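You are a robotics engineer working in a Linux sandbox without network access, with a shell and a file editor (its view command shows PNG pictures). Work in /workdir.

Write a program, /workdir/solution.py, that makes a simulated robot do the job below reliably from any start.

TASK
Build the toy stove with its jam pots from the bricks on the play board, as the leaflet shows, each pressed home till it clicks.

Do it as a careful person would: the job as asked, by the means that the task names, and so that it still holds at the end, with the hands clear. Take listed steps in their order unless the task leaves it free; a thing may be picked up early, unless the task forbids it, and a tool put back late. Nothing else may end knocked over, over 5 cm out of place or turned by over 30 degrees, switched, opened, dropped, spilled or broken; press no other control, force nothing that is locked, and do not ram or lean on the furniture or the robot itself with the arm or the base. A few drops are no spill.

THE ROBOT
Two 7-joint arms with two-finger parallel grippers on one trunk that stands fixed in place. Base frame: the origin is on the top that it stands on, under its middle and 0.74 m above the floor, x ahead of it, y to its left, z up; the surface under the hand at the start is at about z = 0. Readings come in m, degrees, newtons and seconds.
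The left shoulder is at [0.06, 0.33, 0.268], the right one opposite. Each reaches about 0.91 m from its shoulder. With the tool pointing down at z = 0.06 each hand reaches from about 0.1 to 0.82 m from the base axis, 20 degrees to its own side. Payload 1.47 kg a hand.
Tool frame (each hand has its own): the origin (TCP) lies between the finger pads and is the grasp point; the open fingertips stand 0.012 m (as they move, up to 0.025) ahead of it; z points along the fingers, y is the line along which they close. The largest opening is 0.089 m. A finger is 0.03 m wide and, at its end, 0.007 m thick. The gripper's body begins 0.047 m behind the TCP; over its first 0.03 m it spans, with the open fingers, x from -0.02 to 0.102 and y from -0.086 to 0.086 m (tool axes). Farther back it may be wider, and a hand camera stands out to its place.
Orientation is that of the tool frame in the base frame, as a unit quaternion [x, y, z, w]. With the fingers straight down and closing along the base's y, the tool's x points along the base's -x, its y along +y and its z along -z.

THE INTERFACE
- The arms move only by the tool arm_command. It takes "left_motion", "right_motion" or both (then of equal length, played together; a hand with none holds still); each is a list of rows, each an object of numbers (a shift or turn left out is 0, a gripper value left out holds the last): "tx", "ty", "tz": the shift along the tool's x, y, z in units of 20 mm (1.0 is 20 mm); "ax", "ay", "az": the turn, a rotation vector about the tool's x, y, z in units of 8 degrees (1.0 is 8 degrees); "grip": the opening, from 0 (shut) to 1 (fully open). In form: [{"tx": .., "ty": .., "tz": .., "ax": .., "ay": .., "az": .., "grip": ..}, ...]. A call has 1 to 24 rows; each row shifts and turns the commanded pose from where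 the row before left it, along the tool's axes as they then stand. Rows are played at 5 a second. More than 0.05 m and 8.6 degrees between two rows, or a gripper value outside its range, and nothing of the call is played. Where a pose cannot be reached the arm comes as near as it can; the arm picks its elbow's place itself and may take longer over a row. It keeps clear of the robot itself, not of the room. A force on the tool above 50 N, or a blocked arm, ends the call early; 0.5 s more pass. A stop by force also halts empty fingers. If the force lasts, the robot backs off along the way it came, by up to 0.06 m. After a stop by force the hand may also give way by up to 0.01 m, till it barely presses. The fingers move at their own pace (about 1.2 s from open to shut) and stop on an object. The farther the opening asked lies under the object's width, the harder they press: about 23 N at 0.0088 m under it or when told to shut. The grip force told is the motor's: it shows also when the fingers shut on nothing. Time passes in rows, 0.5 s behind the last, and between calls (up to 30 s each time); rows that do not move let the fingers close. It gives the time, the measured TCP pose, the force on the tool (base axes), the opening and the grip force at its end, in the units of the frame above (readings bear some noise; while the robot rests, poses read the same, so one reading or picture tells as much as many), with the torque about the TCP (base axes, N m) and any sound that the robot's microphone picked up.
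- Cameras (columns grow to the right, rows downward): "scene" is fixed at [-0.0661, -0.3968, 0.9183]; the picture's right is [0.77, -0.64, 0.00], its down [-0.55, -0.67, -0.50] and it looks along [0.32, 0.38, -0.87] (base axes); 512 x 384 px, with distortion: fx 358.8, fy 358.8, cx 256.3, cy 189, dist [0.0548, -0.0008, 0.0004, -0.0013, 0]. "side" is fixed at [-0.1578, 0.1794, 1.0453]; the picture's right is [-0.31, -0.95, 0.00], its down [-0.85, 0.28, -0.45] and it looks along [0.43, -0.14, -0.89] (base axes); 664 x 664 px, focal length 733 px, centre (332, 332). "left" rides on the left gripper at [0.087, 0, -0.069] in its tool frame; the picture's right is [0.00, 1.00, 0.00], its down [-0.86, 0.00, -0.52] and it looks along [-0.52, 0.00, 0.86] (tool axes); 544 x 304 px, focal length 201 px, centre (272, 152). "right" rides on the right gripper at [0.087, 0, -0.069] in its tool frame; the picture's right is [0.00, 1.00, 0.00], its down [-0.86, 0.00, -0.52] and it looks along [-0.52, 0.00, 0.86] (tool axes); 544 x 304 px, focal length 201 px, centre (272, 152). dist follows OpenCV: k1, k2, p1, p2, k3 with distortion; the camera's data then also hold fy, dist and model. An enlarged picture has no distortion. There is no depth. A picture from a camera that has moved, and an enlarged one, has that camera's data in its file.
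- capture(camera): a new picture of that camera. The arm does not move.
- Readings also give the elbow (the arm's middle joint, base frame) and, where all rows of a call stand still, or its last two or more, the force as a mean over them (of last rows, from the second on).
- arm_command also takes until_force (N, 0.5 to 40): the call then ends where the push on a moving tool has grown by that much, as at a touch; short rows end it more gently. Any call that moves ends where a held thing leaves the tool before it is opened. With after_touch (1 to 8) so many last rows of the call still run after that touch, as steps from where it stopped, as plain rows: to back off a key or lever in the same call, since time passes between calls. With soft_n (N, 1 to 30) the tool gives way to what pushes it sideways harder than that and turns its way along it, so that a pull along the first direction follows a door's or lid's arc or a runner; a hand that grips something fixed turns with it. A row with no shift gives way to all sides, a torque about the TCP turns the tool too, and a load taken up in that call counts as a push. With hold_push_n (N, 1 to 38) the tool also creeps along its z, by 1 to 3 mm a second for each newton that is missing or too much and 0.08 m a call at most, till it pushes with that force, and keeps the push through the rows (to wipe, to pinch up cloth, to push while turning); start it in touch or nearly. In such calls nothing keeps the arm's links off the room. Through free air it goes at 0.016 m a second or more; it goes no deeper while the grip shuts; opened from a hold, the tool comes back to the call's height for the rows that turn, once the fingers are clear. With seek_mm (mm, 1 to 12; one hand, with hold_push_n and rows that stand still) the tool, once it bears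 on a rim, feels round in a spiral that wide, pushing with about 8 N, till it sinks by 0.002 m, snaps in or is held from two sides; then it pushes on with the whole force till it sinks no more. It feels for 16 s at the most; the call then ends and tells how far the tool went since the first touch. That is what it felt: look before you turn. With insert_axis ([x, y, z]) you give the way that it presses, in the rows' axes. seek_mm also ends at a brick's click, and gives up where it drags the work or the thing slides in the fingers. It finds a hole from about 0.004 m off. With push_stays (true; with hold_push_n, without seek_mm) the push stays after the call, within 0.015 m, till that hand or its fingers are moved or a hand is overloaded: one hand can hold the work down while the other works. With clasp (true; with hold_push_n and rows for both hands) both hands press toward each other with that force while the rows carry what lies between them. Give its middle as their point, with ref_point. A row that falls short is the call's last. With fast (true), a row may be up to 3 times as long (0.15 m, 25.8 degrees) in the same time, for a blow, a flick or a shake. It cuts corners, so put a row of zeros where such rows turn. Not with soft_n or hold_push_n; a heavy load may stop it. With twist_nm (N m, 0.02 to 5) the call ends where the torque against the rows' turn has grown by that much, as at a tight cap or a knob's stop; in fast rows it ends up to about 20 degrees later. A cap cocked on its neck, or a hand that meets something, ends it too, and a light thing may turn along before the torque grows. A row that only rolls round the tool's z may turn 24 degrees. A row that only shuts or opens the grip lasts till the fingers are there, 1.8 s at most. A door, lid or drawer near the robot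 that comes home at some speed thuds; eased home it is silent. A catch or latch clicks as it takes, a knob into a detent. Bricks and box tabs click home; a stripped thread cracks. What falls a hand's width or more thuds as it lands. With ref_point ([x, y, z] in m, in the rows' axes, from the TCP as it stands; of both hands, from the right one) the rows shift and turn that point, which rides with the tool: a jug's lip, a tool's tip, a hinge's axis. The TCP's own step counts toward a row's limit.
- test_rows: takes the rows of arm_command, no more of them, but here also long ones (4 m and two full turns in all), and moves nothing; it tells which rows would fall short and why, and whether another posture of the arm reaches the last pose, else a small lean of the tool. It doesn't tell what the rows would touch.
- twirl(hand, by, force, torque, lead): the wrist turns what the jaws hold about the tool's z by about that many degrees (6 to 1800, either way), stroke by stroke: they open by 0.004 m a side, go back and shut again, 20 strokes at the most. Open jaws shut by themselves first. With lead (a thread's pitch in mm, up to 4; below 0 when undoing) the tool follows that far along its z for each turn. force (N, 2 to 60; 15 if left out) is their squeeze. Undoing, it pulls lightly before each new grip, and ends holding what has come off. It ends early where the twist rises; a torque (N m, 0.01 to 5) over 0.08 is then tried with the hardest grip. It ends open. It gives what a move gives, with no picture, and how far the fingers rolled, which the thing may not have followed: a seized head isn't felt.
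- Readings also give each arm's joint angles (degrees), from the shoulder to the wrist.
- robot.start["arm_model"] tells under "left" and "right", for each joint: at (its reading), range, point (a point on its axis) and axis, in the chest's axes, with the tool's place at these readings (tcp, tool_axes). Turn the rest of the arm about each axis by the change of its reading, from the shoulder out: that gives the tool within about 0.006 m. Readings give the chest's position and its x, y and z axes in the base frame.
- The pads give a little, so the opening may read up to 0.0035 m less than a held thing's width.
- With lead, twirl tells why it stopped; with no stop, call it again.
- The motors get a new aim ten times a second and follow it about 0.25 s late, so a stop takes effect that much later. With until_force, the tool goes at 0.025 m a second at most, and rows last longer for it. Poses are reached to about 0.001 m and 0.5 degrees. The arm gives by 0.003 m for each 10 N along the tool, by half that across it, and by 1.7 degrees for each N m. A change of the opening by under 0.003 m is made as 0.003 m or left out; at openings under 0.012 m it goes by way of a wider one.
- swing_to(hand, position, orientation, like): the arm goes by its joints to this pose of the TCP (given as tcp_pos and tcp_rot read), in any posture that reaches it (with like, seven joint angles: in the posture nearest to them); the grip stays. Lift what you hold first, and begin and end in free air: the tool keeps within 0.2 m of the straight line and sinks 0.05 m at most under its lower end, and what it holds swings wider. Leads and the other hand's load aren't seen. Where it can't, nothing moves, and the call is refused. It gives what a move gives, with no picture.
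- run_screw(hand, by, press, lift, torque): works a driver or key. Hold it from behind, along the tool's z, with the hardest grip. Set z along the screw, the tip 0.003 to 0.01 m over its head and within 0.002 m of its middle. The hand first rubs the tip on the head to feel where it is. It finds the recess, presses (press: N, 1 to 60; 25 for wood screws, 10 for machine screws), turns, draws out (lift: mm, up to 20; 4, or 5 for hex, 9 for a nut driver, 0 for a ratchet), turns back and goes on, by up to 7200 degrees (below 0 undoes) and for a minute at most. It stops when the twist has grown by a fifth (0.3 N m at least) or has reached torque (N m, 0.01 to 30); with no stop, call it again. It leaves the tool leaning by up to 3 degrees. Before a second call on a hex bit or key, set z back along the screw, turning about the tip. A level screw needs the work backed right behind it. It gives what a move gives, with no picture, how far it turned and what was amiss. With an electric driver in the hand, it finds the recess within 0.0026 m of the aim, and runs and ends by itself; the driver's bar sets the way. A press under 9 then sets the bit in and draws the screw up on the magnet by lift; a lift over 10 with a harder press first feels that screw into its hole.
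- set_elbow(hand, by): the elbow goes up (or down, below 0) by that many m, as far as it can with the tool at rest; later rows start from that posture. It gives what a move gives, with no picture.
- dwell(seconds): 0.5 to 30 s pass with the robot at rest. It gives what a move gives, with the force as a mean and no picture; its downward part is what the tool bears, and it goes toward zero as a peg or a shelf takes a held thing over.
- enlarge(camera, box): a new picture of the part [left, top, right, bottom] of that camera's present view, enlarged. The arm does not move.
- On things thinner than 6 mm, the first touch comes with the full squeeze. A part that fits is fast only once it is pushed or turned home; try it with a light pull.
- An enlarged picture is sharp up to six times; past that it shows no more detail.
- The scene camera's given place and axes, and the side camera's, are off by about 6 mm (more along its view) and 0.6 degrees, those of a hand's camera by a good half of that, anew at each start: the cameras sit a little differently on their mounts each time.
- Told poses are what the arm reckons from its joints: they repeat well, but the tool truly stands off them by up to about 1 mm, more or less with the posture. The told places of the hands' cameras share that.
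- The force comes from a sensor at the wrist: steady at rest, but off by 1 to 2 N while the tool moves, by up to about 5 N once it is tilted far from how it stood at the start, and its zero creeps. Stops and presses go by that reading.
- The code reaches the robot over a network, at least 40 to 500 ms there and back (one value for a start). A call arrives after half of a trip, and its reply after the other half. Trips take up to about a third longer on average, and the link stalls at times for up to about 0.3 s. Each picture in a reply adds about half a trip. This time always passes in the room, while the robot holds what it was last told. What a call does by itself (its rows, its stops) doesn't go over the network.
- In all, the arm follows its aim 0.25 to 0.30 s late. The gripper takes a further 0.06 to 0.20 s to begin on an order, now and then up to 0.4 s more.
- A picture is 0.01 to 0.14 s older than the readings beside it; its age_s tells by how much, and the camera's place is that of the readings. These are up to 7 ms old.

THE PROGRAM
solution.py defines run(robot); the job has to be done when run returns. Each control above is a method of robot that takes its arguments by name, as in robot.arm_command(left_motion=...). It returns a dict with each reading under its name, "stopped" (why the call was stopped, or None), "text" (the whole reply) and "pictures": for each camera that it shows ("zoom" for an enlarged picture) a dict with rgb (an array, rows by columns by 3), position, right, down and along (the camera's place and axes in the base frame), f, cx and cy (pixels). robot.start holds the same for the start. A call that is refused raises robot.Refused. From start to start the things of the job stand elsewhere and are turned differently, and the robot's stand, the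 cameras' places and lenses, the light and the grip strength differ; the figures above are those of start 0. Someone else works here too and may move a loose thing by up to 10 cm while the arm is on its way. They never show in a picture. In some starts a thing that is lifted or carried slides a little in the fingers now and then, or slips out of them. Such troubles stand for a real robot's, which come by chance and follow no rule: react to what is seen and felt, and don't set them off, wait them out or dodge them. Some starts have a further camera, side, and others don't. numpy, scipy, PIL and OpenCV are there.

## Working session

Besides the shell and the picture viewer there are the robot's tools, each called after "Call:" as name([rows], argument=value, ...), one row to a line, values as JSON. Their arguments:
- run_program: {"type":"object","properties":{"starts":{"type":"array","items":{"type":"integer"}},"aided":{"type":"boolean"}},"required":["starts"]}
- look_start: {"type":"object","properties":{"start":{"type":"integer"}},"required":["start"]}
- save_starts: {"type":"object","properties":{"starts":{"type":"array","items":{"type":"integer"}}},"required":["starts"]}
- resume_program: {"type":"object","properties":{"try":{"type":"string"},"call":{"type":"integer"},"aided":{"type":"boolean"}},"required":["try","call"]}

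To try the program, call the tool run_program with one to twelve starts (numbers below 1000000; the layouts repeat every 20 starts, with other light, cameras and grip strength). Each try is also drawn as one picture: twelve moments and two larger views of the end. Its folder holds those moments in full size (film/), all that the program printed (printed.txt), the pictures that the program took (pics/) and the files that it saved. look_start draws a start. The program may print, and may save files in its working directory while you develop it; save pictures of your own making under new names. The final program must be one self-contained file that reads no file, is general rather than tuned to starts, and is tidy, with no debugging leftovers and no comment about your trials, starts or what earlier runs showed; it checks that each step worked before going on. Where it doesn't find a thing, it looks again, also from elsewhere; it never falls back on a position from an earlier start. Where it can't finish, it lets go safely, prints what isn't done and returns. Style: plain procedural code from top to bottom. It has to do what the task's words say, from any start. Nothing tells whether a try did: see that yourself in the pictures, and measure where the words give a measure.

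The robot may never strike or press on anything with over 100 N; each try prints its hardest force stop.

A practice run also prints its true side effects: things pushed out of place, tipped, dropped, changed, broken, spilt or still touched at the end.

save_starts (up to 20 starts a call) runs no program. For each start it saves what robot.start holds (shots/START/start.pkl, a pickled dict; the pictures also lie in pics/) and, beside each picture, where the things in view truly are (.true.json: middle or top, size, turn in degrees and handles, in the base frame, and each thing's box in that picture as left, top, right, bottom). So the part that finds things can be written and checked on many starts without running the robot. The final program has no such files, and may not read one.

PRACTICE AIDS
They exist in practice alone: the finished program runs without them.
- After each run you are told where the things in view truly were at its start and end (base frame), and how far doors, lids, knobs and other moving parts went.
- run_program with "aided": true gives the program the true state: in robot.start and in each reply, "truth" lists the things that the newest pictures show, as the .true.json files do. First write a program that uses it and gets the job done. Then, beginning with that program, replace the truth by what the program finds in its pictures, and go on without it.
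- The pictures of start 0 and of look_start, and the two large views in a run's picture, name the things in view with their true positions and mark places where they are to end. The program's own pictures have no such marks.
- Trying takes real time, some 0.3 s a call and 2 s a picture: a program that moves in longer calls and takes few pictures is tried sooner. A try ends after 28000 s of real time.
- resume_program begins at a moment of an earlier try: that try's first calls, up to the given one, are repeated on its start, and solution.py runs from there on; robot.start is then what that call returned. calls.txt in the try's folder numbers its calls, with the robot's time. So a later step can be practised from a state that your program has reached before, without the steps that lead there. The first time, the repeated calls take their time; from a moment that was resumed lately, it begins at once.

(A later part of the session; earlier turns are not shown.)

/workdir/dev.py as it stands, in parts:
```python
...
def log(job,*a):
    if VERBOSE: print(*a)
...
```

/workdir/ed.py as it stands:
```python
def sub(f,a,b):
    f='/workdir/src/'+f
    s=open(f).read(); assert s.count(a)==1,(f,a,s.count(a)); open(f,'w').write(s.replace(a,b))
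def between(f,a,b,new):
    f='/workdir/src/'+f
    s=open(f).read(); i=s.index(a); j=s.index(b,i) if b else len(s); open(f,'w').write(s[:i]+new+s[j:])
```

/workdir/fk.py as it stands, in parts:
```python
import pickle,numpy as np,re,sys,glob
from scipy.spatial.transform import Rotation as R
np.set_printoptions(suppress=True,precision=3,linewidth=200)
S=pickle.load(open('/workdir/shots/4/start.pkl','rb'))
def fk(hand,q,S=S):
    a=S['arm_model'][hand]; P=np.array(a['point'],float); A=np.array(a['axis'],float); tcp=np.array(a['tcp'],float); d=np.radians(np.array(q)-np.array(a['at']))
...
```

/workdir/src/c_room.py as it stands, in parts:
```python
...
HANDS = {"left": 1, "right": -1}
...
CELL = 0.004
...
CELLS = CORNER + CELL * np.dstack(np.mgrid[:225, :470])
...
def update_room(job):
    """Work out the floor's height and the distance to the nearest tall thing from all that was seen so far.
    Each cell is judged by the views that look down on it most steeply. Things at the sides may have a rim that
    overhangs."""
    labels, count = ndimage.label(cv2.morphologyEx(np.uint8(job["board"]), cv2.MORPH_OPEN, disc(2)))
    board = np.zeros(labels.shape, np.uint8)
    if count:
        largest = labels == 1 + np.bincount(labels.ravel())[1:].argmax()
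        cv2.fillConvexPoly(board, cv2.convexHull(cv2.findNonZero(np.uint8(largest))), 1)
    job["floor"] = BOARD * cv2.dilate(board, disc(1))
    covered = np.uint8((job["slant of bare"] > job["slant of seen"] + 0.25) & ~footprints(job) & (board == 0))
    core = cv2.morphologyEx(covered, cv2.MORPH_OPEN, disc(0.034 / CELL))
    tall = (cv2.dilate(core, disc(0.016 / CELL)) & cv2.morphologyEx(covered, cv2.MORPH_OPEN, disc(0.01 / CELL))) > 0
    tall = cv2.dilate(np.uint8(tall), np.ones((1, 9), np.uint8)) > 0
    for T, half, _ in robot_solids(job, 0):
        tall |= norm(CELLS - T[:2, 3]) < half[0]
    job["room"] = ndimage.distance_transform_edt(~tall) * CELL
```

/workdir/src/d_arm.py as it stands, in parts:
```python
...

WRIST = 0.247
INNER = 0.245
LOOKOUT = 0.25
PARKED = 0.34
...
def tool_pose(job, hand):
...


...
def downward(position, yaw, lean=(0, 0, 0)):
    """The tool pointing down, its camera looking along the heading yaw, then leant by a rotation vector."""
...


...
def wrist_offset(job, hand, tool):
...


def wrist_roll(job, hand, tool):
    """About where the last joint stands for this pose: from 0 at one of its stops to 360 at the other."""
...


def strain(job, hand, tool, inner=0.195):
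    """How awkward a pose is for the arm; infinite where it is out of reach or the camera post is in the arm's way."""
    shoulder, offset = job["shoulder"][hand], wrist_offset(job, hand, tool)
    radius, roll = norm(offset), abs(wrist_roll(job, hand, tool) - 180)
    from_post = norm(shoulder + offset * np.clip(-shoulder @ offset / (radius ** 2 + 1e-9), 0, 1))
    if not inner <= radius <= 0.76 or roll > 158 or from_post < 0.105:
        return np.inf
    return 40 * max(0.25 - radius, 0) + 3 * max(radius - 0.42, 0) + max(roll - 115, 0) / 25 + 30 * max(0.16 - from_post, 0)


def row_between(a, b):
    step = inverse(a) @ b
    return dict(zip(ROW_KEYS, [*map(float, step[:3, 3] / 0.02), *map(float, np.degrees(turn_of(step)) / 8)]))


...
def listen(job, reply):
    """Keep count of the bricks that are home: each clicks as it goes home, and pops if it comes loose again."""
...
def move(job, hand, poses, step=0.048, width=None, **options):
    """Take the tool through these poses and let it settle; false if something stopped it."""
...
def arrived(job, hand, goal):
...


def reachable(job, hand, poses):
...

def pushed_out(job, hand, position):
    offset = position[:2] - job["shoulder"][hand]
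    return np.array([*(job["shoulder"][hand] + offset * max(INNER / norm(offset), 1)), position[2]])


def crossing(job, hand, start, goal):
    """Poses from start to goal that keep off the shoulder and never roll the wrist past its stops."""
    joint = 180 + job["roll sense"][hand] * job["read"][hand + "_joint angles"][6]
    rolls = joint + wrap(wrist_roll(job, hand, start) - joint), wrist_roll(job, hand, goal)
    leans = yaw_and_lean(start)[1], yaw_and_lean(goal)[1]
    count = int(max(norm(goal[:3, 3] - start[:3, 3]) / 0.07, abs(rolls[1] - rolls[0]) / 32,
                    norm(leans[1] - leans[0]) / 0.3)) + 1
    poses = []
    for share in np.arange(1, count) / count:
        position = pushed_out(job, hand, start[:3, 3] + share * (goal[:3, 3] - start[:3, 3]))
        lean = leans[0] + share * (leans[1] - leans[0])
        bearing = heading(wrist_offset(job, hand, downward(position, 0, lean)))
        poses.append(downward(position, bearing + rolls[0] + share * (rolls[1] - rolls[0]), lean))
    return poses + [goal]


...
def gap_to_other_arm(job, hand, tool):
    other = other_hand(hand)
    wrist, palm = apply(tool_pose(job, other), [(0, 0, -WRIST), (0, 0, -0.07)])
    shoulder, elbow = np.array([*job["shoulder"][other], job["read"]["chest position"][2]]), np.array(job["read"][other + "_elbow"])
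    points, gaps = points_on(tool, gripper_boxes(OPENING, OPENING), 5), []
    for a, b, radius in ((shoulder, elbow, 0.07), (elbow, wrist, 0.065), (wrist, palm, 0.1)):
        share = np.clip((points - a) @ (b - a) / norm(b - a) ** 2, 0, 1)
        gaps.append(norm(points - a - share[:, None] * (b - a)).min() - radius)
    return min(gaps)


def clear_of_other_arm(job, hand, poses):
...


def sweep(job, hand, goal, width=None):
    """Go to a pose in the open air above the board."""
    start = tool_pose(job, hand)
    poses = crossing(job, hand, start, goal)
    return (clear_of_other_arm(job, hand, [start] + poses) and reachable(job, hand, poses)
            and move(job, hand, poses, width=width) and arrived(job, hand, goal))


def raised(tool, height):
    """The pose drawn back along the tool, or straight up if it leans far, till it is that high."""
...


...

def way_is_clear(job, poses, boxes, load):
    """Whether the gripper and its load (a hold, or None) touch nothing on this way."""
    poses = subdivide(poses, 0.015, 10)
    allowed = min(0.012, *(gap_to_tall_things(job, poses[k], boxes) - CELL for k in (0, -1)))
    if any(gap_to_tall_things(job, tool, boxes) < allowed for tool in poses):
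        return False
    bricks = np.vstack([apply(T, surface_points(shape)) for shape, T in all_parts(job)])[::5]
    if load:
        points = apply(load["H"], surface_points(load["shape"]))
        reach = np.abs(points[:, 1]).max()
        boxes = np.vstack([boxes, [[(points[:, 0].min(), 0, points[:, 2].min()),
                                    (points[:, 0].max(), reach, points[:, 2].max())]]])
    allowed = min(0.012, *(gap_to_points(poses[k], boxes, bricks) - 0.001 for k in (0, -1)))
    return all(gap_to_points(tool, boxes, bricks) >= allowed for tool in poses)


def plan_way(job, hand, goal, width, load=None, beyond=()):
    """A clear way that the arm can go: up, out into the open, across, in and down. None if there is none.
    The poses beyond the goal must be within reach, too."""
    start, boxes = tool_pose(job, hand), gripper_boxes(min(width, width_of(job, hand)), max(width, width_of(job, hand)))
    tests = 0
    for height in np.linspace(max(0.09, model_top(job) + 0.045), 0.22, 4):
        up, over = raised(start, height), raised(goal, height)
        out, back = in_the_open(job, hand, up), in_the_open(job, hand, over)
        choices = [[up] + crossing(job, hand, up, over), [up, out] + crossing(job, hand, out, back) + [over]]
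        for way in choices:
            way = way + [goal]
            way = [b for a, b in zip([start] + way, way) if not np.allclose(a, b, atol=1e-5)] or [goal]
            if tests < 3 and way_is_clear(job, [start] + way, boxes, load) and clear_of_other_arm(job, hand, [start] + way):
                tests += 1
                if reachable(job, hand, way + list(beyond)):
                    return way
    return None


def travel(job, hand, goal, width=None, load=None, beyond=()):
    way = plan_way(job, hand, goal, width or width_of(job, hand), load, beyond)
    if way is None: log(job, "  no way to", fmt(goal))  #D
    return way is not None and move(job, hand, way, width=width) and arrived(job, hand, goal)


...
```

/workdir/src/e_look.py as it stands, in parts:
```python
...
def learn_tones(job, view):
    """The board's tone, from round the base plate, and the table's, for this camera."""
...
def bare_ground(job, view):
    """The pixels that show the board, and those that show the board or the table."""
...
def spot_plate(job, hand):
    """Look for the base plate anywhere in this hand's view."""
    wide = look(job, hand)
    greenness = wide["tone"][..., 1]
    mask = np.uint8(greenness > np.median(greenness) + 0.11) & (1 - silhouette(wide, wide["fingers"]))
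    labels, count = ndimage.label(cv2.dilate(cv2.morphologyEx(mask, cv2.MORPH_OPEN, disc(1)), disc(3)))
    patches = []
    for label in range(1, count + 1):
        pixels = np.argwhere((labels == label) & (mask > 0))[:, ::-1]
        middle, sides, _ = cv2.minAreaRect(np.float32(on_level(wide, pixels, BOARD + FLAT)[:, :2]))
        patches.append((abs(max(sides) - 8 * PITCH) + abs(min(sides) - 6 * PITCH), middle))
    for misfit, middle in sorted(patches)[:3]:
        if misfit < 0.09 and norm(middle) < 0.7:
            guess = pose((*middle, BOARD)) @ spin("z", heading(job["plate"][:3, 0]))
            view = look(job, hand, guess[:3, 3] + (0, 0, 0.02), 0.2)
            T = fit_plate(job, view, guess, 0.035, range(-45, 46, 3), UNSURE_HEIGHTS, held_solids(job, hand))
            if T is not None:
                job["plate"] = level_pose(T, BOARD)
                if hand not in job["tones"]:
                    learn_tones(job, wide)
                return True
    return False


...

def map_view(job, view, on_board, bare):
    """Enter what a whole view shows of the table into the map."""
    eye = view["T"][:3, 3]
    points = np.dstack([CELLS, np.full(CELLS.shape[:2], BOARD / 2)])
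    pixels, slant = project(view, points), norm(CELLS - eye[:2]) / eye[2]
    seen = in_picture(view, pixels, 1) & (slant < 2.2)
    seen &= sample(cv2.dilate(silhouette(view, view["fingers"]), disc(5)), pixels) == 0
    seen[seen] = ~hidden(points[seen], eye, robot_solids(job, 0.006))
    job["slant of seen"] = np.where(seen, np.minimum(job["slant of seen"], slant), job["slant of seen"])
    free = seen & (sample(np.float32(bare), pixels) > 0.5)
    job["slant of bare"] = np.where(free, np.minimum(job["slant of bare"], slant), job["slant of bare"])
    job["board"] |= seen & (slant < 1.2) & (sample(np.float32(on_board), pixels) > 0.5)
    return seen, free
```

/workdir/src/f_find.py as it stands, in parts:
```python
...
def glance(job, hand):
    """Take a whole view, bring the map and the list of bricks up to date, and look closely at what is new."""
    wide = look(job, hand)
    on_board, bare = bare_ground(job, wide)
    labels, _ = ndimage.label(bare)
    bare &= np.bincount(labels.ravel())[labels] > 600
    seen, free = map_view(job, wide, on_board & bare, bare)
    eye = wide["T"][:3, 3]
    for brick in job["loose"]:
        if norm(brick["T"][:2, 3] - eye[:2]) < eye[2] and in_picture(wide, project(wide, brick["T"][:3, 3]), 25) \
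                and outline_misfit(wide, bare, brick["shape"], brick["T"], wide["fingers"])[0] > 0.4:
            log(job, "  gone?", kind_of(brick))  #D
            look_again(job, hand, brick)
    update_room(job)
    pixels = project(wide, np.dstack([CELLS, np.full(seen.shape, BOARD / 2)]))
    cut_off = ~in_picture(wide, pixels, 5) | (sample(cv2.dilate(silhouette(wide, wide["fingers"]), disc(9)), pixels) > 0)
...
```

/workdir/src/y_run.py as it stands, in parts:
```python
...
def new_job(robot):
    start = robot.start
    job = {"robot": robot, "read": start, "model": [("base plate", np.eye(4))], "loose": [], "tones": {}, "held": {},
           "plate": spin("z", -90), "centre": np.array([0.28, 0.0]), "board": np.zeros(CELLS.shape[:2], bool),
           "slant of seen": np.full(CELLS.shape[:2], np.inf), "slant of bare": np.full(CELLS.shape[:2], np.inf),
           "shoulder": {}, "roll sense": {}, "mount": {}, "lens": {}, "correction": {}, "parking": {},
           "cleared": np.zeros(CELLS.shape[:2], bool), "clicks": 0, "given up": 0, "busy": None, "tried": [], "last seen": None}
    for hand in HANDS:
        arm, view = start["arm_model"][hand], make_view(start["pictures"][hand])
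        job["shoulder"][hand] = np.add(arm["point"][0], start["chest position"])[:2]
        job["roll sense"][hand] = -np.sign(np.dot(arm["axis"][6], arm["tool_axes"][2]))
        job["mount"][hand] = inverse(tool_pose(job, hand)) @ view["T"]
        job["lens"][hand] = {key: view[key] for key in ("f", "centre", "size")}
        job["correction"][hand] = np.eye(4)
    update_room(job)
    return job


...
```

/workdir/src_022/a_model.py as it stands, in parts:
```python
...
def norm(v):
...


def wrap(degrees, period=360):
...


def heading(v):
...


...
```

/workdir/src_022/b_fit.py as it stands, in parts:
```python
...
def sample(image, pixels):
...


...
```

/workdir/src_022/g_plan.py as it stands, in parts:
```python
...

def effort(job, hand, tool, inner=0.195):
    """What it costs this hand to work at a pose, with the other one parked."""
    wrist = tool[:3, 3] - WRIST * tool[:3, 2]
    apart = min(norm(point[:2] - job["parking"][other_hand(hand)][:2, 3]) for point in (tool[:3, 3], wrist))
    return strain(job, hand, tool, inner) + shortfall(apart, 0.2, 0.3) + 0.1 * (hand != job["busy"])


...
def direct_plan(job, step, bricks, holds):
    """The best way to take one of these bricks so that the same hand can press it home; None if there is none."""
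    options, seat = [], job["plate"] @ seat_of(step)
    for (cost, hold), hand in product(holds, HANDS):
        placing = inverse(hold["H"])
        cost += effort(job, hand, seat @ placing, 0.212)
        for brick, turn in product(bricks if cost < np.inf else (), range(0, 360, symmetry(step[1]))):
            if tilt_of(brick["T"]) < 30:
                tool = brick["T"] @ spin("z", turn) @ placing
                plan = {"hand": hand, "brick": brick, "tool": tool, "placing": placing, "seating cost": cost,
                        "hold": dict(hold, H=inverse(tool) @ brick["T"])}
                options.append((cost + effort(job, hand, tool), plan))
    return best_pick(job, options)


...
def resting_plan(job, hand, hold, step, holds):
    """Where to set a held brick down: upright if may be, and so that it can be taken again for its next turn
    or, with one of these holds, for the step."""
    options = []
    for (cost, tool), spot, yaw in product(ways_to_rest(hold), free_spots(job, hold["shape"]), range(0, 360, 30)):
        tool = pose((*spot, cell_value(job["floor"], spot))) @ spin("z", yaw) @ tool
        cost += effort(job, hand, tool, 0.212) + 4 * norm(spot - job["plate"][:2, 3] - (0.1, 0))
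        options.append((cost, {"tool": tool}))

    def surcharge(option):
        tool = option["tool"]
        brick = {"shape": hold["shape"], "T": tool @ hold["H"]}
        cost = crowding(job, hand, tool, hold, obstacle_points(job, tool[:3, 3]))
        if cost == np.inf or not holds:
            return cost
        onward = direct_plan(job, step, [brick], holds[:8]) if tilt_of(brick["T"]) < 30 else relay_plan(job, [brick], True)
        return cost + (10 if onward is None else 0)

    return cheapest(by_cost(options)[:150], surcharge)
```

```bash
cd /workdir && python3 - <<'E'
import json,pickle,numpy as np,glob
for n in range(20):
    t=json.load(open('shots/%d/pics/000_scene.true.json'%n))['things']
    p=[x for x in t if 'base plate' in x['name']]
    S=pickle.load(open('shots/%d/start.pkl'%n,'rb'))
    sh=[np.round(np.add(S['arm_model'][h]['point'][0],S['chest position']),3) for h in ('left','right')]
    ys=[x['centre'][1] for x in t]
    print(n,p[0]['centre'] if p else None,'y range',min(ys),max(ys),sh, S['left_joint angles'][:3],S['right_joint angles'][:3])
E
```

```text
0 [0.301, 0.061, 0.011] y range -0.26 0.491 [array([0.06 , 0.33 , 0.268]), array([ 0.06 , -0.33 ,  0.268])] [38.3, -19.6, -15.8] [83.0, -21.9, -50.3]
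1 [0.278, 0.059, 0.011] y range -0.339 0.423 [array([0.06 , 0.33 , 0.268]), array([ 0.06 , -0.33 ,  0.268])] [38.4, -18.8, -15.6] [60.6, -21.9, -21.7]
2 [0.278, 0.059, 0.011] y range -0.292 0.495 [array([0.06 , 0.33 , 0.268]), array([ 0.06 , -0.33 ,  0.268])] [50.1, -40.3, -28.1] [36.8, -6.8, -8.1]
3 [0.278, 0.159, 0.011] y range -0.213 0.538 [array([0.06 , 0.33 , 0.268]), array([ 0.06 , -0.33 ,  0.268])] [-62.4, -23.7, 24.9] [39.9, 16.0, 5.3]
4 [0.278, 0.059, 0.011] y range -0.293 0.436 [array([0.06 , 0.33 , 0.268]), array([ 0.06 , -0.33 ,  0.268])] [61.9, -31.4, -24.6] [83.3, -21.2, -52.1]
5 [0.278, 0.009, 0.011] y range -0.408 0.33 [array([0.06 , 0.33 , 0.268]), array([ 0.06 , -0.33 ,  0.268])] [60.7, -22.9, -22.9] [61.2, -39.5, -24.6]
6 [0.278, 0.159, 0.011] y range -0.241 0.553 [array([0.06 , 0.33 , 0.268]), array([ 0.06 , -0.33 ,  0.268])] [-28.3, -16.3, 4.8] [42.1, 0.0, 4.1]
7 [0.278, 0.259, 0.011] y range -0.047 0.716 [array([0.06 , 0.33 , 0.268]), array([ 0.06 , -0.33 ,  0.268])] [-86.8, -15.0, -1.8] [40.3, 15.8, 4.6]
8 [0.278, 0.009, 0.011] y range -0.394 0.468 [array([0.06 , 0.33 , 0.268]), array([ 0.06 , -0.33 ,  0.268])] [61.9, -33.2, -25.0] [62.1, -22.8, -23.3]
9 [0.281, -0.06, 0.011] y range -0.439 0.367 [array([0.06 , 0.33 , 0.268]), array([ 0.06 , -0.33 ,  0.268])] [27.6, -3.8, 3.2] [79.1, -28.1, -66.0]
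10 [0.286, -0.084, 0.011] y range -0.464 0.341 [array([0.06 , 0.33 , 0.268]), array([ 0.06 , -0.33 ,  0.268])] [22.9, 4.6, 13.5] [-59.8, -29.5, 39.7]
11 [0.228, 0.209, 0.011] y range -0.122 0.615 [array([0.06 , 0.33 , 0.268]), array([ 0.06 , -0.33 ,  0.268])] [-40.6, -23.3, 6.5] [46.3, -11.0, 5.1]
12 [0.278, 0.059, 0.011] y range -0.344 0.49 [array([0.06 , 0.33 , 0.268]), array([ 0.06 , -0.33 ,  0.268])] [74.1, -33.4, -55.3] [58.0, -19.6, -20.0]
13 [0.278, 0.259, 0.011] y range -0.152 0.67 [array([0.06 , 0.33 , 0.268]), array([ 0.06 , -0.33 ,  0.268])] [-87.6, -15.3, -1.0] [30.2, 11.2, 11.8]
14 [0.228, 0.109, 0.011] y range -0.199 0.462 [array([0.06 , 0.33 , 0.268]), array([ 0.06 , -0.33 ,  0.268])] [-41.7, -16.0, -16.7] [26.9, -1.5, 5.5]
15 [0.278, 0.159, 0.011] y range -0.124 0.483 [array([0.06 , 0.33 , 0.268]), array([ 0.06 , -0.33 ,  0.268])] [-37.6, -27.8, 13.2] [43.9, 3.2, 4.4]
16 [0.278, 0.059, 0.011] y range -0.264 0.47 [array([0.06 , 0.33 , 0.268]), array([ 0.06 , -0.33 ,  0.268])] [79.3, -51.5, -43.8] [44.3, -13.6, -6.1]
17 [0.278, 0.059, 0.011] y range -0.261 0.39 [array([0.06 , 0.33 , 0.268]), array([ 0.06 , -0.33 ,  0.268])] [40.0, -10.1, -12.8] [83.4, -19.1, -51.0]
18 [0.278, -0.141, 0.011] y range -0.527 0.194 [array([0.06 , 0.33 , 0.268]), array([ 0.06 , -0.33 ,  0.268])] [26.4, 6.2, 12.3] [-63.4, -14.2, 43.4]
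19 [0.278, -0.091, 0.011] y range -0.481 0.354 [array([0.06 , 0.33 , 0.268]), array([ 0.06 , -0.33 ,  0.268])] [23.0, 3.9, 13.3] [-57.0, -36.7, 44.1]
```

```bash
cd /workdir && head -36 runs/008_start18/log.txt | cut -c1-420; echo; grep -n "> l" runs/009_start18/log.txt | cut -c1-300 | head -20; grep -n "leant" runs/*/log.txt | cut -c1-100
```

```text
   5.9     > r 24  [ 304.7 -340.6  249.8] yaw 177.6 lean 0.3 F [0.2, -0.4, -0.3] w 88.9 0 [-13 -49   8 152   6  76  -7]
   6.9     > r 1  [ 305.  -340.7  250. ] yaw 177.5 lean 0.2 F [0.3, -0.3, 0.0] w 88.9 0 [-13 -49   8 152   6  76  -7]
   9.3     > l 7  [290.4  60.4 250.2] yaw 0.2 lean 0.2 F [0.1, -0.2, 0.1] w 88.9 0 [  32  -24   16  136    7   67 -136]
   9.3     picture 1 left zoom 1.0
   9.3     picture 2 left zoom 2.2
   9.3   plate [ 276.4 -144.8   13.2] [  0.3  -0.4 -88.4] q 0.91 outline 0.000
  14.4     > r 7  [ 300.  -484.3  249.8] yaw 147.3 lean 0.2 F [0.0, 0.4, -0.2] w 88.9 0 [-30 -38  -2 147  -1  72   1]
  17.2     > l 9  [ 295.4 -143.8  169.6] yaw 4.2 lean 0.4 F [-0.2, 0.0, 0.2] w 88.9 0 [  39   16   27  109   -8   57 -107]
  17.2     picture 3 left zoom 2.2
  17.2   plate [ 277.5 -144.2    7.7] [ -0.9  -0.2 -88.4] q 0.49 outline 0.011
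  20.8     > l 10  [ 282.2 -125.7  119.9] yaw 74.5 lean 0.0 F [0.1, 0.2, 0.2] w 88.9 0 [ 46  15  19 117  -7  48 -37]
  20.8     picture 4 left zoom 1.8
  20.8   plate [ 281.4 -140.3    6.5] [  0.3   0.6 -88.4] q 0.34 outline 0.110
  25.0     > l 13  [ 258.1 -136.2  120.1] yaw 154.6 lean 0.1 F [0.4, 0.1, 0.2] w 88.9 0 [ 56  15  11 117  -4  48  44]
  25.0     picture 5 left zoom 1.8
  25.0   plate [ 278.4 -137.1    7.5] [ -0.7  -0.8 -88.2] q 0.31 outline 0.104
  28.6     > l 10  [ 262.6 -158.2  170.5] yaw -135.4 lean 0.2 F [0.2, 0.2, -0.1] w 88.9 0 [ 63  14   4 109  -1  57 113]
  28.6     picture 6 left zoom 2.2
  28.6   plate [ 276.4 -138.4    9.5] [  1.1  -1.6 -88.1] q 0.56 outline 0.173
  34.5     > l 21  [ 309.7 -118.8  250.2] yaw 89.8 lean 0.2 F [0.0, -0.3, 0.3] w 88.9 0 [ 47   8  15 104  -2  68 -28]
  34.5     picture 7 left zoom 1.0
  34.5     picture 8 left zoom 3.5
  34.5     picture 9 left zoom 4.3
  34.5     picture 10 left zoom 4.3
  34.5     picture 11 left zoom 3.8
  39.2     > l 9  [309.  112.9 249.9] yaw 90.4 lean 0.3 F [0.2, -0.2, 0.2] w 88.9 0 [ 43 -28  -1 140  -1  69 -48]
  39.2     picture 12 left zoom 1.0
  39.2     picture 13 left zoom 4.1
  39.2     picture 14 left zoom 3.1
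  39.2     picture 15 left zoom 3.9
  39.2     picture 16 left zoom 3.9
  44.0     > l 9  [310.1 218.3 249.1] yaw 86.9 lean 0.1 F [0.4, -0.1, 0.2] w 88.9 0 [ 34 -41  -8 148  -5  73 -64] the left forearm leant on something, up to 32 N hardest press of base, trunk or arm so far: 32 N stops so far: 1 stopped in row 6 (left hand): the arm was blocked (forearm on something outside); the commanded pose is now the measured one
  44.0     picture 17 left zoom 1.0
  44.0     picture 18 left zoom 3.3
  44.0     picture 19 left zoom 3.5
  44.0     picture 20 left zoom 3.2

3:   9.3     > l 7  [290.4  60.4 250.2] yaw 0.2 lean 0.2 F [0.1, -0.2, 0.1] w 88.9 0 [  32  -24   16  136    7   67 -136]
8:  17.1     > l 9  [ 295.  -143.8  169.8] yaw 4.2 lean 0.5 F [-0.2, -0.2, 0.1] w 88.9 0 [  39   16   27  108   -8   58 -106]
11:  21.3     > l 10  [ 282.5 -124.8  120.6] yaw 74.6 lean 0.4 F [0.2, -0.1, 0.4] w 88.9 0 [ 46  15  19 118  -7  48 -36]
14:  26.0     > l 13  [ 257.9 -136.8  120. ] yaw 154.5 lean 0.1 F [0.4, -0.2, 0.1] w 88.9 0 [ 56  15  11 117  -4  48  44]
17:  30.4     > l 10  [ 262.8 -158.7  170.6] yaw -135.6 lean 0.2 F [0.1, 0.3, 0.3] w 88.9 0 [ 63  14   4 108  -1  57 113]
21:  36.9     > l 21  [ 309.3 -114.6  251.1] yaw 90.3 lean 0.3 F [0.3, 0.0, 0.0] w 88.9 0 [ 47   7  14 105  -2  68 -28]
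43:  52.9     > l 9  [310.2 105.7 250.1] yaw 89.8 lean 0.3 F [0.0, -0.3, 0.2] w 88.9 0 [ 42 -27   0 139   0  68 -48]
56:  65.6     > l 9  [310.8 217.  248.2] yaw 86.6 lean 0.4 F [0.3, 0.0, 0.2] w 88.9 0 [ 34 -41  -8 148  -5  73 -64] the left forearm leant on something, up to 45 N hardest press of base, trunk or arm so far: 45 N stops so far: 1 stopped in row 6 (left hand): the arm was blocked; the commanded pose i
57:  68.6     > l 10  [299.5 194.6 250.1] yaw 150.7 lean 0.1 F [0.1, 0.2, -0.3] w 88.9 0 [ 20 -41   8 148   5  73  -5] hardest press of base, trunk or arm so far: 45 N stops so far: 1
runs/008_start18/log.txt:32:  44.0     > l 9  [310.1 218.3 249.1] yaw 86.9 lean 0.1 F [0.4, -0.1, 0.
runs/009_start18/log.txt:56:  65.6     > l 9  [310.8 217.  248.2] yaw 86.6 lean 0.4 F [0.3, 0.0, 0.2
runs/024_start24/log.txt:732: 929.0     > r 10 {'until_force': 6} [ 225.  -254.4   81.1] yaw -137.3 
```

View /workdir/runs/009_start18/film.png

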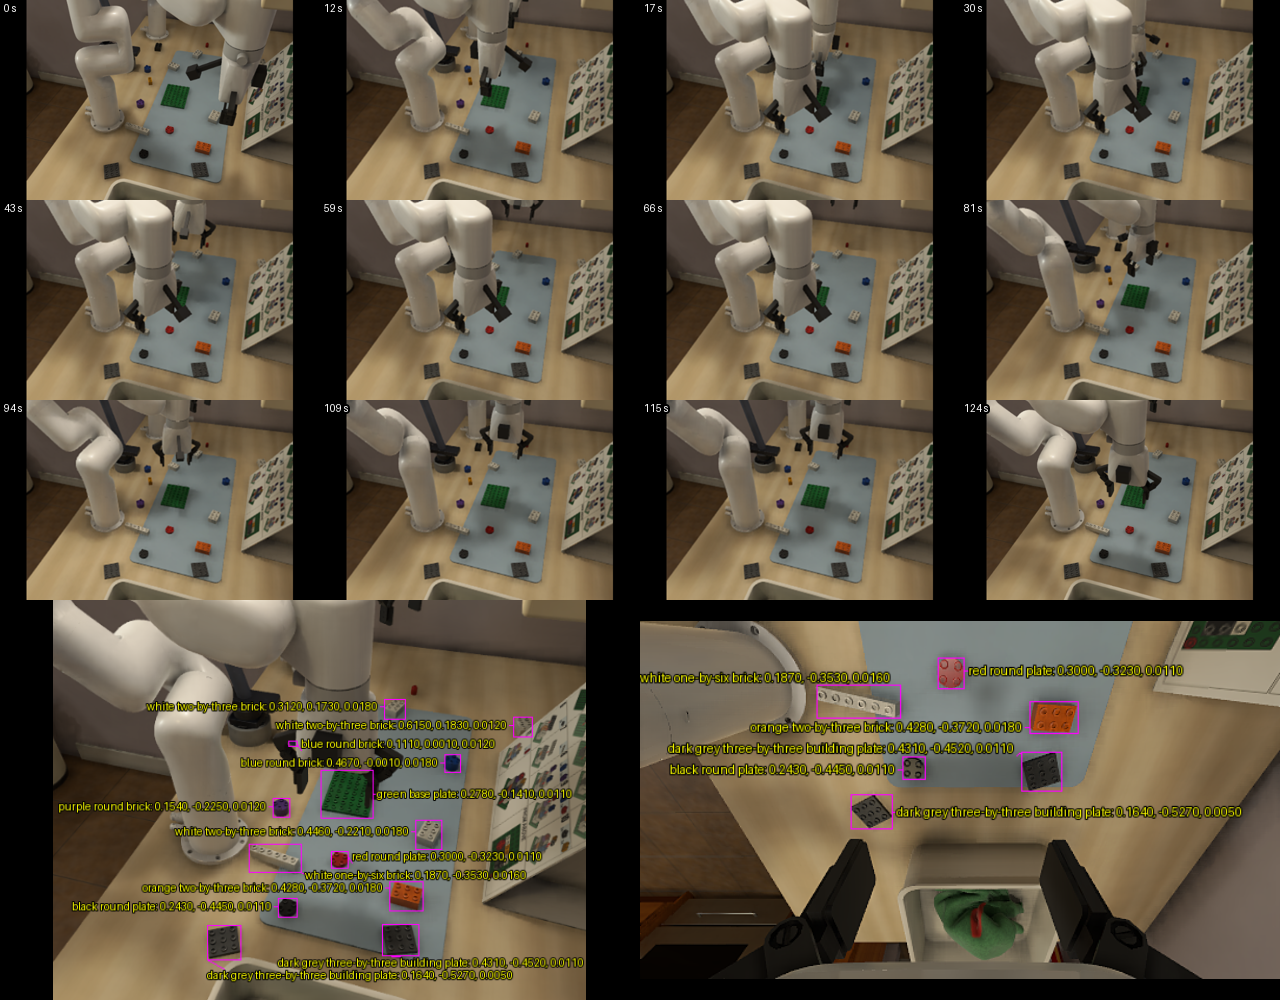

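```bash
cd /workdir && python3 - <<'E'
from fk import *
a=S['arm_model']['left']; P=np.array(a['point']); A=np.array(a['axis']); tcp=np.array(a['tcp'])
print('upper',np.linalg.norm(P[3]-P[1]),'fore',np.linalg.norm(P[4]-P[3]),'off',np.linalg.norm(np.cross(P[6]-P[5],A[6])),'wrist',abs((tcp-P[5])@A[6]))
for q3 in (150,170,175,179,181):
    p=fk('left',[0,-40,0,q3,0,50,0]); print(q3,np.linalg.norm(p[4]-p[1]))
S18=pickle.load(open('shots/18/start.pkl','rb'))
for q in ([34,-41,-8,148,-5,73,-64],[20,-41,8,148,5,73,-5],[42,-27,0,139,0,68,-48]): print(fk('left',q,S18)[[2,3,4,7]].tolist())
U,F=0.2977,0.351
for z in (0.03,0.07,0.12,0.17,0.25):
    out=[]
    for r in (0.2,0.21,0.22,0.245,0.28,0.32,0.36,0.4):
        w=np.array([r-0.076,z+0.247-0.268]); d=np.linalg.norm(w); ang=np.arctan2(w[1],w[0])+np.arccos(np.clip((U*U+d*d-F*F)/(2*U*d),-1,1))
        out.append('%.3f/%5.2f'%(d,U*np.cos(ang)))
    print(z,*out)
E
python3 - <<'E'
import pickle,numpy as np,glob,json
exec(open('/workdir/dev.py').read())
for run in sorted(glob.glob('/workdir/runs/01[16]_*')+glob.glob('/workdir/runs/02[234]_*')+glob.glob('/workdir/runs/009_start18')):
    try: job=pickle.load(open(run+'/job.pkl','rb'))
    except Exception as e: continue
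    bare=job['slant of bare']<np.inf
    cnt=bare.sum(0); ys=CELLS[0,:,1]; c=job['plate'][1,3]
    print(run[-12:],'plate %.3f'%c,*['n>%d: %.3f %.3f |'%(n,ys[cnt>n].max()-c,ys[cnt>n].min()-c) for n in (0,10,25,50)])
E
```

```text
upper 0.2977049714062565 fore 0.35117680732075685 off 0.0759633470080815 wrist 0.24679162999999998
150 0.29299940268895935
170 0.19080966681654882
175 0.16484998387769134
179 0.14421790708068946
181 0.13400719381307433
[[-0.0994851507983484, 0.43752456306648296, 0.48902810078088893], [-0.06286959550923062, 0.42163739768776914, 0.5231298468813301], [0.24524385914428942, 0.2554418055863254, 0.4954912103823313], [0.3096052342148588, 0.21684440107811254, 0.24847530763342365]]
[[-0.1207390845825023, 0.39577483662889934, 0.48902810078088893], [-0.08636543750078544, 0.3754869724446728, 0.5231291997828853], [0.22928903089997407, 0.22409977972174558, 0.4955077505431147], [0.2983166607362261, 0.19466750915969808, 0.24849167183998275]]
[[-0.038983669317529474, 0.4190496942079376, 0.5289579855944191], [-0.004221062148647312, 0.3877474627905158, 0.5527857309999785], [0.2534223445448524, 0.15590754275854704, 0.49631541608197816], [0.30980830064183645, 0.1051096999610735, 0.24956052924353803]]
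0.03 0.124/-0.10 0.134/-0.08 0.144/-0.07 0.169/-0.03 0.204/ 0.00 0.244/ 0.04 0.284/ 0.07 0.324/ 0.10
0.07 0.133/-0.17 0.143/-0.15 0.152/-0.13 0.176/-0.09 0.210/-0.05 0.249/-0.00 0.288/ 0.03 0.328/ 0.07
0.12 0.159/-0.21 0.167/-0.19 0.175/-0.18 0.196/-0.14 0.227/-0.10 0.263/-0.05 0.301/-0.01 0.339/ 0.03
0.17 0.194/-0.22 0.200/-0.21 0.207/-0.20 0.225/-0.17 0.253/-0.13 0.286/-0.08 0.321/-0.03 0.357/ 0.01
0.25 0.260/-0.23 0.265/-0.22 0.271/-0.21 0.285/-0.18 0.307/-0.15 0.335/-0.10 0.365/-0.06 0.397/-0.02
/011_start11 plate 0.209 n>0: 0.675 -1.105 | n>10: 0.675 -1.101 | n>25: 0.675 -1.085 | n>50: 0.675 -0.973 |
/011_start12 plate 0.060 n>0: 0.676 -0.960 | n>10: 0.672 -0.960 | n>25: 0.672 -0.960 | n>50: 0.672 -0.960 |
/011_start13 plate 0.259 n>0: 0.677 -1.103 | n>10: 0.677 -1.103 | n>25: 0.677 -1.099 | n>50: 0.677 -1.095 |
/011_start14 plate 0.109 n>0: 0.675 -1.009 | n>10: 0.675 -1.009 | n>25: 0.675 -1.009 | n>50: 0.675 -1.009 |
/011_start15 plate 0.159 n>0: 0.673 -1.059 | n>10: 0.673 -1.059 | n>25: 0.673 -1.059 | n>50: 0.673 -1.059 |
/011_start16 plate 0.059 n>0: 0.681 -0.959 | n>10: 0.677 -0.959 | n>25: 0.677 -0.799 | n>50: 0.677 -0.791 |
/011_start19 plate -0.091 n>0: 0.679 -0.809 | n>10: 0.675 -0.801 | n>25: 0.675 -0.797 | n>50: 0.675 -0.793 |
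s/011_start3 plate 0.160 n>0: 0.680 -1.060 | n>10: 0.676 -1.060 | n>25: 0.672 -1.060 | n>50: 0.672 -1.060 |
s/011_start6 plate 0.159 n>0: 0.677 -1.059 | n>10: 0.677 -1.059 | n>25: 0.677 -1.059 | n>50: 0.677 -1.059 |
s/011_start7 plate 0.260 n>0: 0.716 -1.112 | n>10: 0.716 -1.108 | n>25: 0.716 -1.108 | n>50: 0.716 -1.100 |
s/011_start8 plate 0.009 n>0: 0.811 -0.909 | n>10: 0.675 -0.869 | n>25: 0.675 -0.801 | n>50: 0.675 -0.797 |
s/011_start9 plate -0.060 n>0: 0.700 -0.840 | n>10: 0.700 -0.804 | n>25: 0.700 -0.780 | n>50: 0.696 -0.772 |
/016_start20 plate 0.060 n>0: 0.832 -0.960 | n>10: 0.748 -0.960 | n>25: 0.676 -0.796 | n>50: 0.676 -0.796 |
/016_start21 plate 0.059 n>0: 0.825 -0.959 | n>10: 0.777 -0.959 | n>25: 0.677 -0.959 | n>50: 0.673 -0.959 |
/016_start31 plate 0.209 n>0: 0.679 -1.109 | n>10: 0.675 -1.109 | n>25: 0.675 -1.109 | n>50: 0.675 -1.109 |
/022_start22 plate 0.059 n>0: 0.681 -0.959 | n>10: 0.681 -0.959 | n>25: 0.677 -0.959 | n>50: 0.677 -0.959 |
/022_start23 plate 0.159 n>0: 0.681 -1.059 | n>10: 0.677 -1.059 | n>25: 0.677 -1.059 | n>50: 0.677 -1.059 |
/022_start24 plate 0.059 n>0: 0.681 -0.959 | n>10: 0.677 -0.959 | n>25: 0.677 -0.959 | n>50: 0.673 -0.959 |
/023_start23 plate 0.159 n>0: 0.677 -1.059 | n>10: 0.677 -1.059 | n>25: 0.677 -1.059 | n>50: 0.677 -1.059 |
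/024_start24 plate 0.059 n>0: 0.681 -0.959 | n>10: 0.681 -0.959 | n>25: 0.677 -0.959 | n>50: 0.677 -0.959 |
```

```bash
cd /workdir && cat > /tmp/p1.py <<'E'
from ed import *
sub('d_arm.py','''WRIST = 0.247
INNER = 0.245
''','''UPPER_ARM, FOREARM, WRIST_OFFSET, WRIST = 0.298, 0.351, 0.076, 0.247
ELBOW_BULK = 0.135
INNER = 0.245
SPARE = 0.015
''')
between('d_arm.py','def strain(job, hand, tool, inner=0.195):','def row_between','''def wrist_and_elbow(job, hand, tool):
    """Where the wrist's middle and, at its highest, the elbow stand from the shoulder."""
    axis = tool[:3, 2]
    wrist = tool[:3, 3] - WRIST * axis - (*job["shoulder"][hand], job["shoulder height"])
    inward = (0, 0, UPPER_ARM) - wrist
    inward -= (inward @ axis) * axis
    wrist += WRIST_OFFSET * inward / (norm(inward) + 1e-9)
    span = norm(wrist)
    bend = np.arccos(np.clip((UPPER_ARM ** 2 + span ** 2 - FOREARM ** 2) / (2 * UPPER_ARM * span), -1, 1))
    rise = np.arcsin(wrist[2] / span) + bend
    return wrist, UPPER_ARM * np.array([*(np.cos(rise) * wrist[:2] / norm(wrist[:2])), np.sin(rise)])


def elbow_room(job, hand, tool, lag=20):
    """How far the elbow stays from the table's end, where a wall may stand, if it lags by so many degrees."""
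    elbow = wrist_and_elbow(job, hand, tool)[1]
    angle = max(abs(wrap(heading(elbow) - 90 * HANDS[hand])) - lag, 0)
    return job["side room"][hand] - ELBOW_BULK - norm(elbow[:2]) * np.cos(np.radians(angle))


def strain(job, hand, tool, spare=0):
    """How awkward a pose is for the arm; infinite where it is out of reach or something is in the arm's way."""
    shoulder, offset = job["shoulder"][hand], wrist_offset(job, hand, tool)
    radius, roll = norm(offset), abs(wrist_roll(job, hand, tool) - 180)
    from_post = norm(shoulder + offset * np.clip(-shoulder @ offset / (radius ** 2 + 1e-9), 0, 1))
    if not 0.195 + spare <= radius <= 0.76 or roll > 158 or from_post < 0.105:
        return np.inf
    if norm(wrist_and_elbow(job, hand, tool)[0]) < 0.14 + spare or elbow_room(job, hand, raised(tool, 0.15)) < spare:
        return np.inf
    return 40 * max(0.25 - radius, 0) + 3 * max(radius - 0.42, 0) + max(roll - 115, 0) / 25 + 30 * max(0.16 - from_post, 0)


''')
between('d_arm.py','def pushed_out(job, hand, position):','def crossing','''def pushed_out(job, hand, position):
    """The position moved away from the shoulder till there is room for the hand and the elbow."""
    offset = position[:2] - job["shoulder"][hand]
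    for radius in max(INNER, norm(offset)) + np.arange(20) * 0.01:
        position = np.array([*(job["shoulder"][hand] + offset * radius / norm(offset)), position[2]])
        if radius > 0.4 or elbow_room(job, hand, downward(position, 0)) > 0.005:
            return position


''')
sub('d_arm.py','''def sweep(job, hand, goal, width=None):''','''def lift_elbow(job, hand):
    """Left to itself, the elbow swings out and down as the arm moves about."""
    highest = wrist_and_elbow(job, hand, tool_pose(job, hand))[1] + (*job["shoulder"][hand], job["shoulder height"])
    log(job, "    elbow", np.round(job["read"][hand + "_elbow"], 3), "off %.3f" % norm(highest - job["read"][hand + "_elbow"]), "room %.3f" % (job["side room"][hand] + 0.33 - 0.115 - HANDS[hand] * job["read"][hand + "_elbow"][1]))  #D
    if norm(highest - job["read"][hand + "_elbow"]) > 0.04:
        job["read"] = listen(job, job["robot"].set_elbow(hand=hand, by=0.2))
        log(job, "    lifted", np.round(job["read"][hand + "_elbow"], 3), "off %.3f" % norm(highest - job["read"][hand + "_elbow"]), np.round(job["read"][hand + "_joint angles"]))  #D


def follow(job, hand, way, width):
    """Go along a way through the open air: pose by pose where the elbow could swing into something."""
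    begin = 0
    for end in range(1, len(way) + 1):
        if end == len(way) or elbow_room(job, hand, way[end], 90) < 0.05:
            if not move(job, hand, way[begin:end], width=width):
                return False
            lift_elbow(job, hand)
            begin = end
    return arrived(job, hand, way[-1])


def sweep(job, hand, goal, width=None):''')
sub('d_arm.py','''    return (clear_of_other_arm(job, hand, [start] + poses) and reachable(job, hand, poses)
            and move(job, hand, poses, width=width) and arrived(job, hand, goal))''','''    return clear_of_other_arm(job, hand, [start] + poses) and reachable(job, hand, poses) and follow(job, hand, poses, width)''')
sub('d_arm.py','''            if tests < 3 and way_is_clear(job, [start] + way, boxes, load) and clear_of_other_arm(job, hand, [start] + way):
''','''            if tests < 3 and way_is_clear(job, hand, [start] + way, boxes, load):
''')
sub('d_arm.py','''def way_is_clear(job, poses, boxes, load):
    """Whether the gripper and its load (a hold, or None) touch nothing on this way."""
''','''def way_is_clear(job, hand, poses, boxes, load):
    """Whether the arm, the gripper and its load (a hold, or None) touch nothing on this way."""
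    if min(elbow_room(job, hand, tool) for tool in poses) < min(elbow_room(job, hand, poses[0]), 0) - 0.015:
        return False
    if not clear_of_other_arm(job, hand, poses):
        return False
''')
sub('d_arm.py','''    return way is not None and move(job, hand, way, width=width) and arrived(job, hand, goal)''','''    return way is not None and follow(job, hand, way, width)''')
sub('g_plan.py','''def effort(job, hand, tool, inner=0.195):''','''def effort(job, hand, tool, spare=0):''')
sub('g_plan.py','''strain(job, hand, tool, inner)''','''strain(job, hand, tool, spare)''')
sub('g_plan.py','''seat @ placing, 0.212)''','''seat @ placing, SPARE)''')
sub('g_plan.py','''effort(job, hand, tool, 0.212)''','''effort(job, hand, tool, SPARE)''')
sub('c_room.py','''    job["room"] = ndimage.distance_transform_edt(~tall) * CELL
''','''    job["room"] = ndimage.distance_transform_edt(~tall) * CELL
    table = CELLS[0, (job["slant of bare"] < np.inf).sum(0) > 30, 1]
    job["side room"] = {hand: (side * (table - job["shoulder"][hand][1])).max(initial=0.2) for hand, side in HANDS.items()}
''')
sub('c_room.py','''    """Work out the floor's height and the distance to the nearest tall thing from all that was seen so far.
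    Each cell is judged by the views that look down on it most steeply. Things at the sides may have a rim that
    overhangs."""''','''    """Work out the floor's height, the distance to the nearest tall thing and how far the table goes on beside each
    shoulder from all that was seen so far. Each cell is judged by the views that look down on it most steeply.
    Things at the sides may have a rim that overhangs."""''')
sub('y_run.py','''"shoulder": {}, "roll sense": {},''','''"shoulder height": start["chest position"][2], "shoulder": {}, "roll sense": {},''')
sub('d_arm.py','''np.array([*job["shoulder"][other], job["read"]["chest position"][2]])''','''np.array([*job["shoulder"][other], job["shoulder height"]])''')
# map
sub('e_look.py','''def map_view(job, view, on_board, bare):
    """Enter what a whole view shows of the table into the map."""
    eye = view["T"][:3, 3]
''','''def map_view(job, view):
    """Enter what a whole view shows of the table into the map. Gives the pixels that show bare ground, the cells in
    sight and those of them that are bare."""
    eye, (on_board, bare) = view["T"][:3, 3], bare_ground(job, view)
    labels, _ = ndimage.label(bare)
    bare &= np.bincount(labels.ravel())[labels] > 600
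''')
sub('e_look.py','''(sample(np.float32(on_board), pixels) > 0.5)
    return seen, free''','''(sample(np.float32(on_board & bare), pixels) > 0.5)
    return bare, seen, free''')
sub('f_find.py','''    on_board, bare = bare_ground(job, wide)
    labels, _ = ndimage.label(bare)
    bare &= np.bincount(labels.ravel())[labels] > 600
    seen, free = map_view(job, wide, on_board & bare, bare)
''','''    bare, seen, free = map_view(job, wide)
''')
sub('e_look.py','''                    learn_tones(job, wide)
''','''                    learn_tones(job, wide)
                    map_view(job, wide)
                    update_room(job)
''')
E
python3 /tmp/p1.py && ./build.sh && cat simplan.py dev.py | head -120
```

```text
2149 solution.py
from dev import *
import dev
dev.VERBOSE=False
def desc(job,plan):
    y,lean=yaw_and_lean(plan['tool'])
    return '%s c%.1f at %s lean %.0f roll %.0f r %.2f'%(plan['hand'][0],plan['cost'],np.round(plan['tool'][:2,3],2),np.degrees(norm(lean)),wrist_roll(job,plan['hand'],plan['tool']),norm(wrist_offset(job,plan['hand'],plan['tool'])))
full='-v' in sys.argv
for run in [a for a in sys.argv[1:] if a!='-v']:
    job=pickle.load(open(run+'/job.pkl','rb')); t0=time.time(); print(run)
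    for step in STEPS:
        job['tried']=[]
        for k in range(6):
            bricks=[b for b in job['loose'] if (b['colour'],b['shape'])==step[:2]]
            t=time.time(); holds=seat_holds(job,step,bricks)
            plan=choose_plan(job,step,holds,k==0)
            if plan and plan['placing'] is not None:
                job['busy']=plan['hand']
                G=plan['placing']
                if full or plan['cost']>6.5: print('  ',step[:2],desc(job,plan),'| holds',len(holds),'place',np.round(G[:3,3]*1000,1),'yaw %.0f'%yaw_and_lean(G)[0],'%.1fs'%(time.time()-t))
                forget(job,plan['brick']); break
            if not plan: print('  ',step[:2],'NO PLAN',len(holds),[fmt(b['T']) for b in bricks]); forget(job,bricks[0]); break
            job['busy']=plan['hand']; forget(job,plan['brick'])
            hold=dict(plan['hold'],colour=step[0]); t1=time.time()
            rest=resting_plan(job,plan['hand'],hold,step,holds)
            if not rest: print('  ',step[:2],'NO REST',desc(job,plan)); break
            T=rest['tool']@hold['H']
            print('  ',step[:2],'RELAY',desc(job,plan),'->',fmt(T),'c%.1f'%rest['cost'],'%.1fs %.1fs'%(t1-t,time.time()-t1))
            T=pose((0,0,-apply(T,surface_points(step[1]))[:,2].min()+cell_value(job['floor'],T[:3,3])))@T
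            job['loose'].append({'colour':step[0],'shape':step[1],'T':T})
        job['model'].append((step[1],seat_of(step)))
    print('   time %.1f'%(time.time()-t0))
import json,glob,numpy as np,cv2,time,sys,re
for _f in sorted(glob.glob('/workdir/src/*.py')): exec(compile(open(_f).read(),_f,'exec'))
def loadpic(f):
    p=json.load(open(f[:-4]+'.json')); p={k:(np.array(v) if isinstance(v,list) else v) for k,v in p.items()}
    p['rgb']=cv2.imread(f)[...,::-1].copy(); return p
def draw(view,parts,T,blockers=(),k=2,img=None,col=(0,255,255)):
    if img is None: img=cv2.resize(np.clip(view['rgb']*1.4,0,255).astype('u1')[...,::-1],None,fx=k,fy=k,interpolation=cv2.INTER_CUBIC)
    rows=visible_edges(parts,T,view['T'][:3,3],blockers,max(0.0008,2*pixel_size(view,T[:3,3])))
    px,_=project_edges(view,rows,T)
    for p in ((px+0.5)*k-0.5): cv2.circle(img,(int(round(p[0])),int(round(p[1]))),0 if k<2 else 1,col,-1)
    return img
def grid(ims,cols,out='/workdir/v/a.png'):
    h=max(i.shape[0] for i in ims); w=max(i.shape[1] for i in ims)
    W=np.zeros((h*((len(ims)+cols-1)//cols),w*cols,3),'u1')
    for n,i in enumerate(ims): W[h*(n//cols):h*(n//cols)+i.shape[0],w*(n%cols):w*(n%cols)+i.shape[1]]=i
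    cv2.imwrite(out,W)
def fmt(T):
    return '%s rv %s'%(np.round(T[:3,3]*1000,2),np.round(Rotation.from_matrix(T[:3,:3]).as_euler('xyz',degrees=True),2))
np.set_printoptions(suppress=True,linewidth=200)
import pickle
def loadview(run,n):
    d=pickle.load(open(f'/workdir/runs/{run}/views/{n:03d}.pkl','rb'))
    T=d['told']
    pic={'rgb':d['rgb'],'position':T[:3,3],'right':T[:3,0],'down':T[:3,1],'along':T[:3,2],'f':d['f'],'cx':d['centre'][0]+0.5,'cy':d['centre'][1]+0.5}
    v=make_view(pic,inverse(T)@d['T']); v['fingers']=d['fingers']; v['hand']=d['hand']
    return v,d['job']
def log(job,*a):
    if VERBOSE: print(*a)
VERBOSE=True
def bgr(v,g=1.3): return np.clip(v['rgb']*g,0,255).astype('u1')[...,::-1].copy()
def heat(x,a,b): return cv2.applyColorMap(np.clip((x-a)/(b-a)*255,0,255).astype('u1'),cv2.COLORMAP_TURBO)
```

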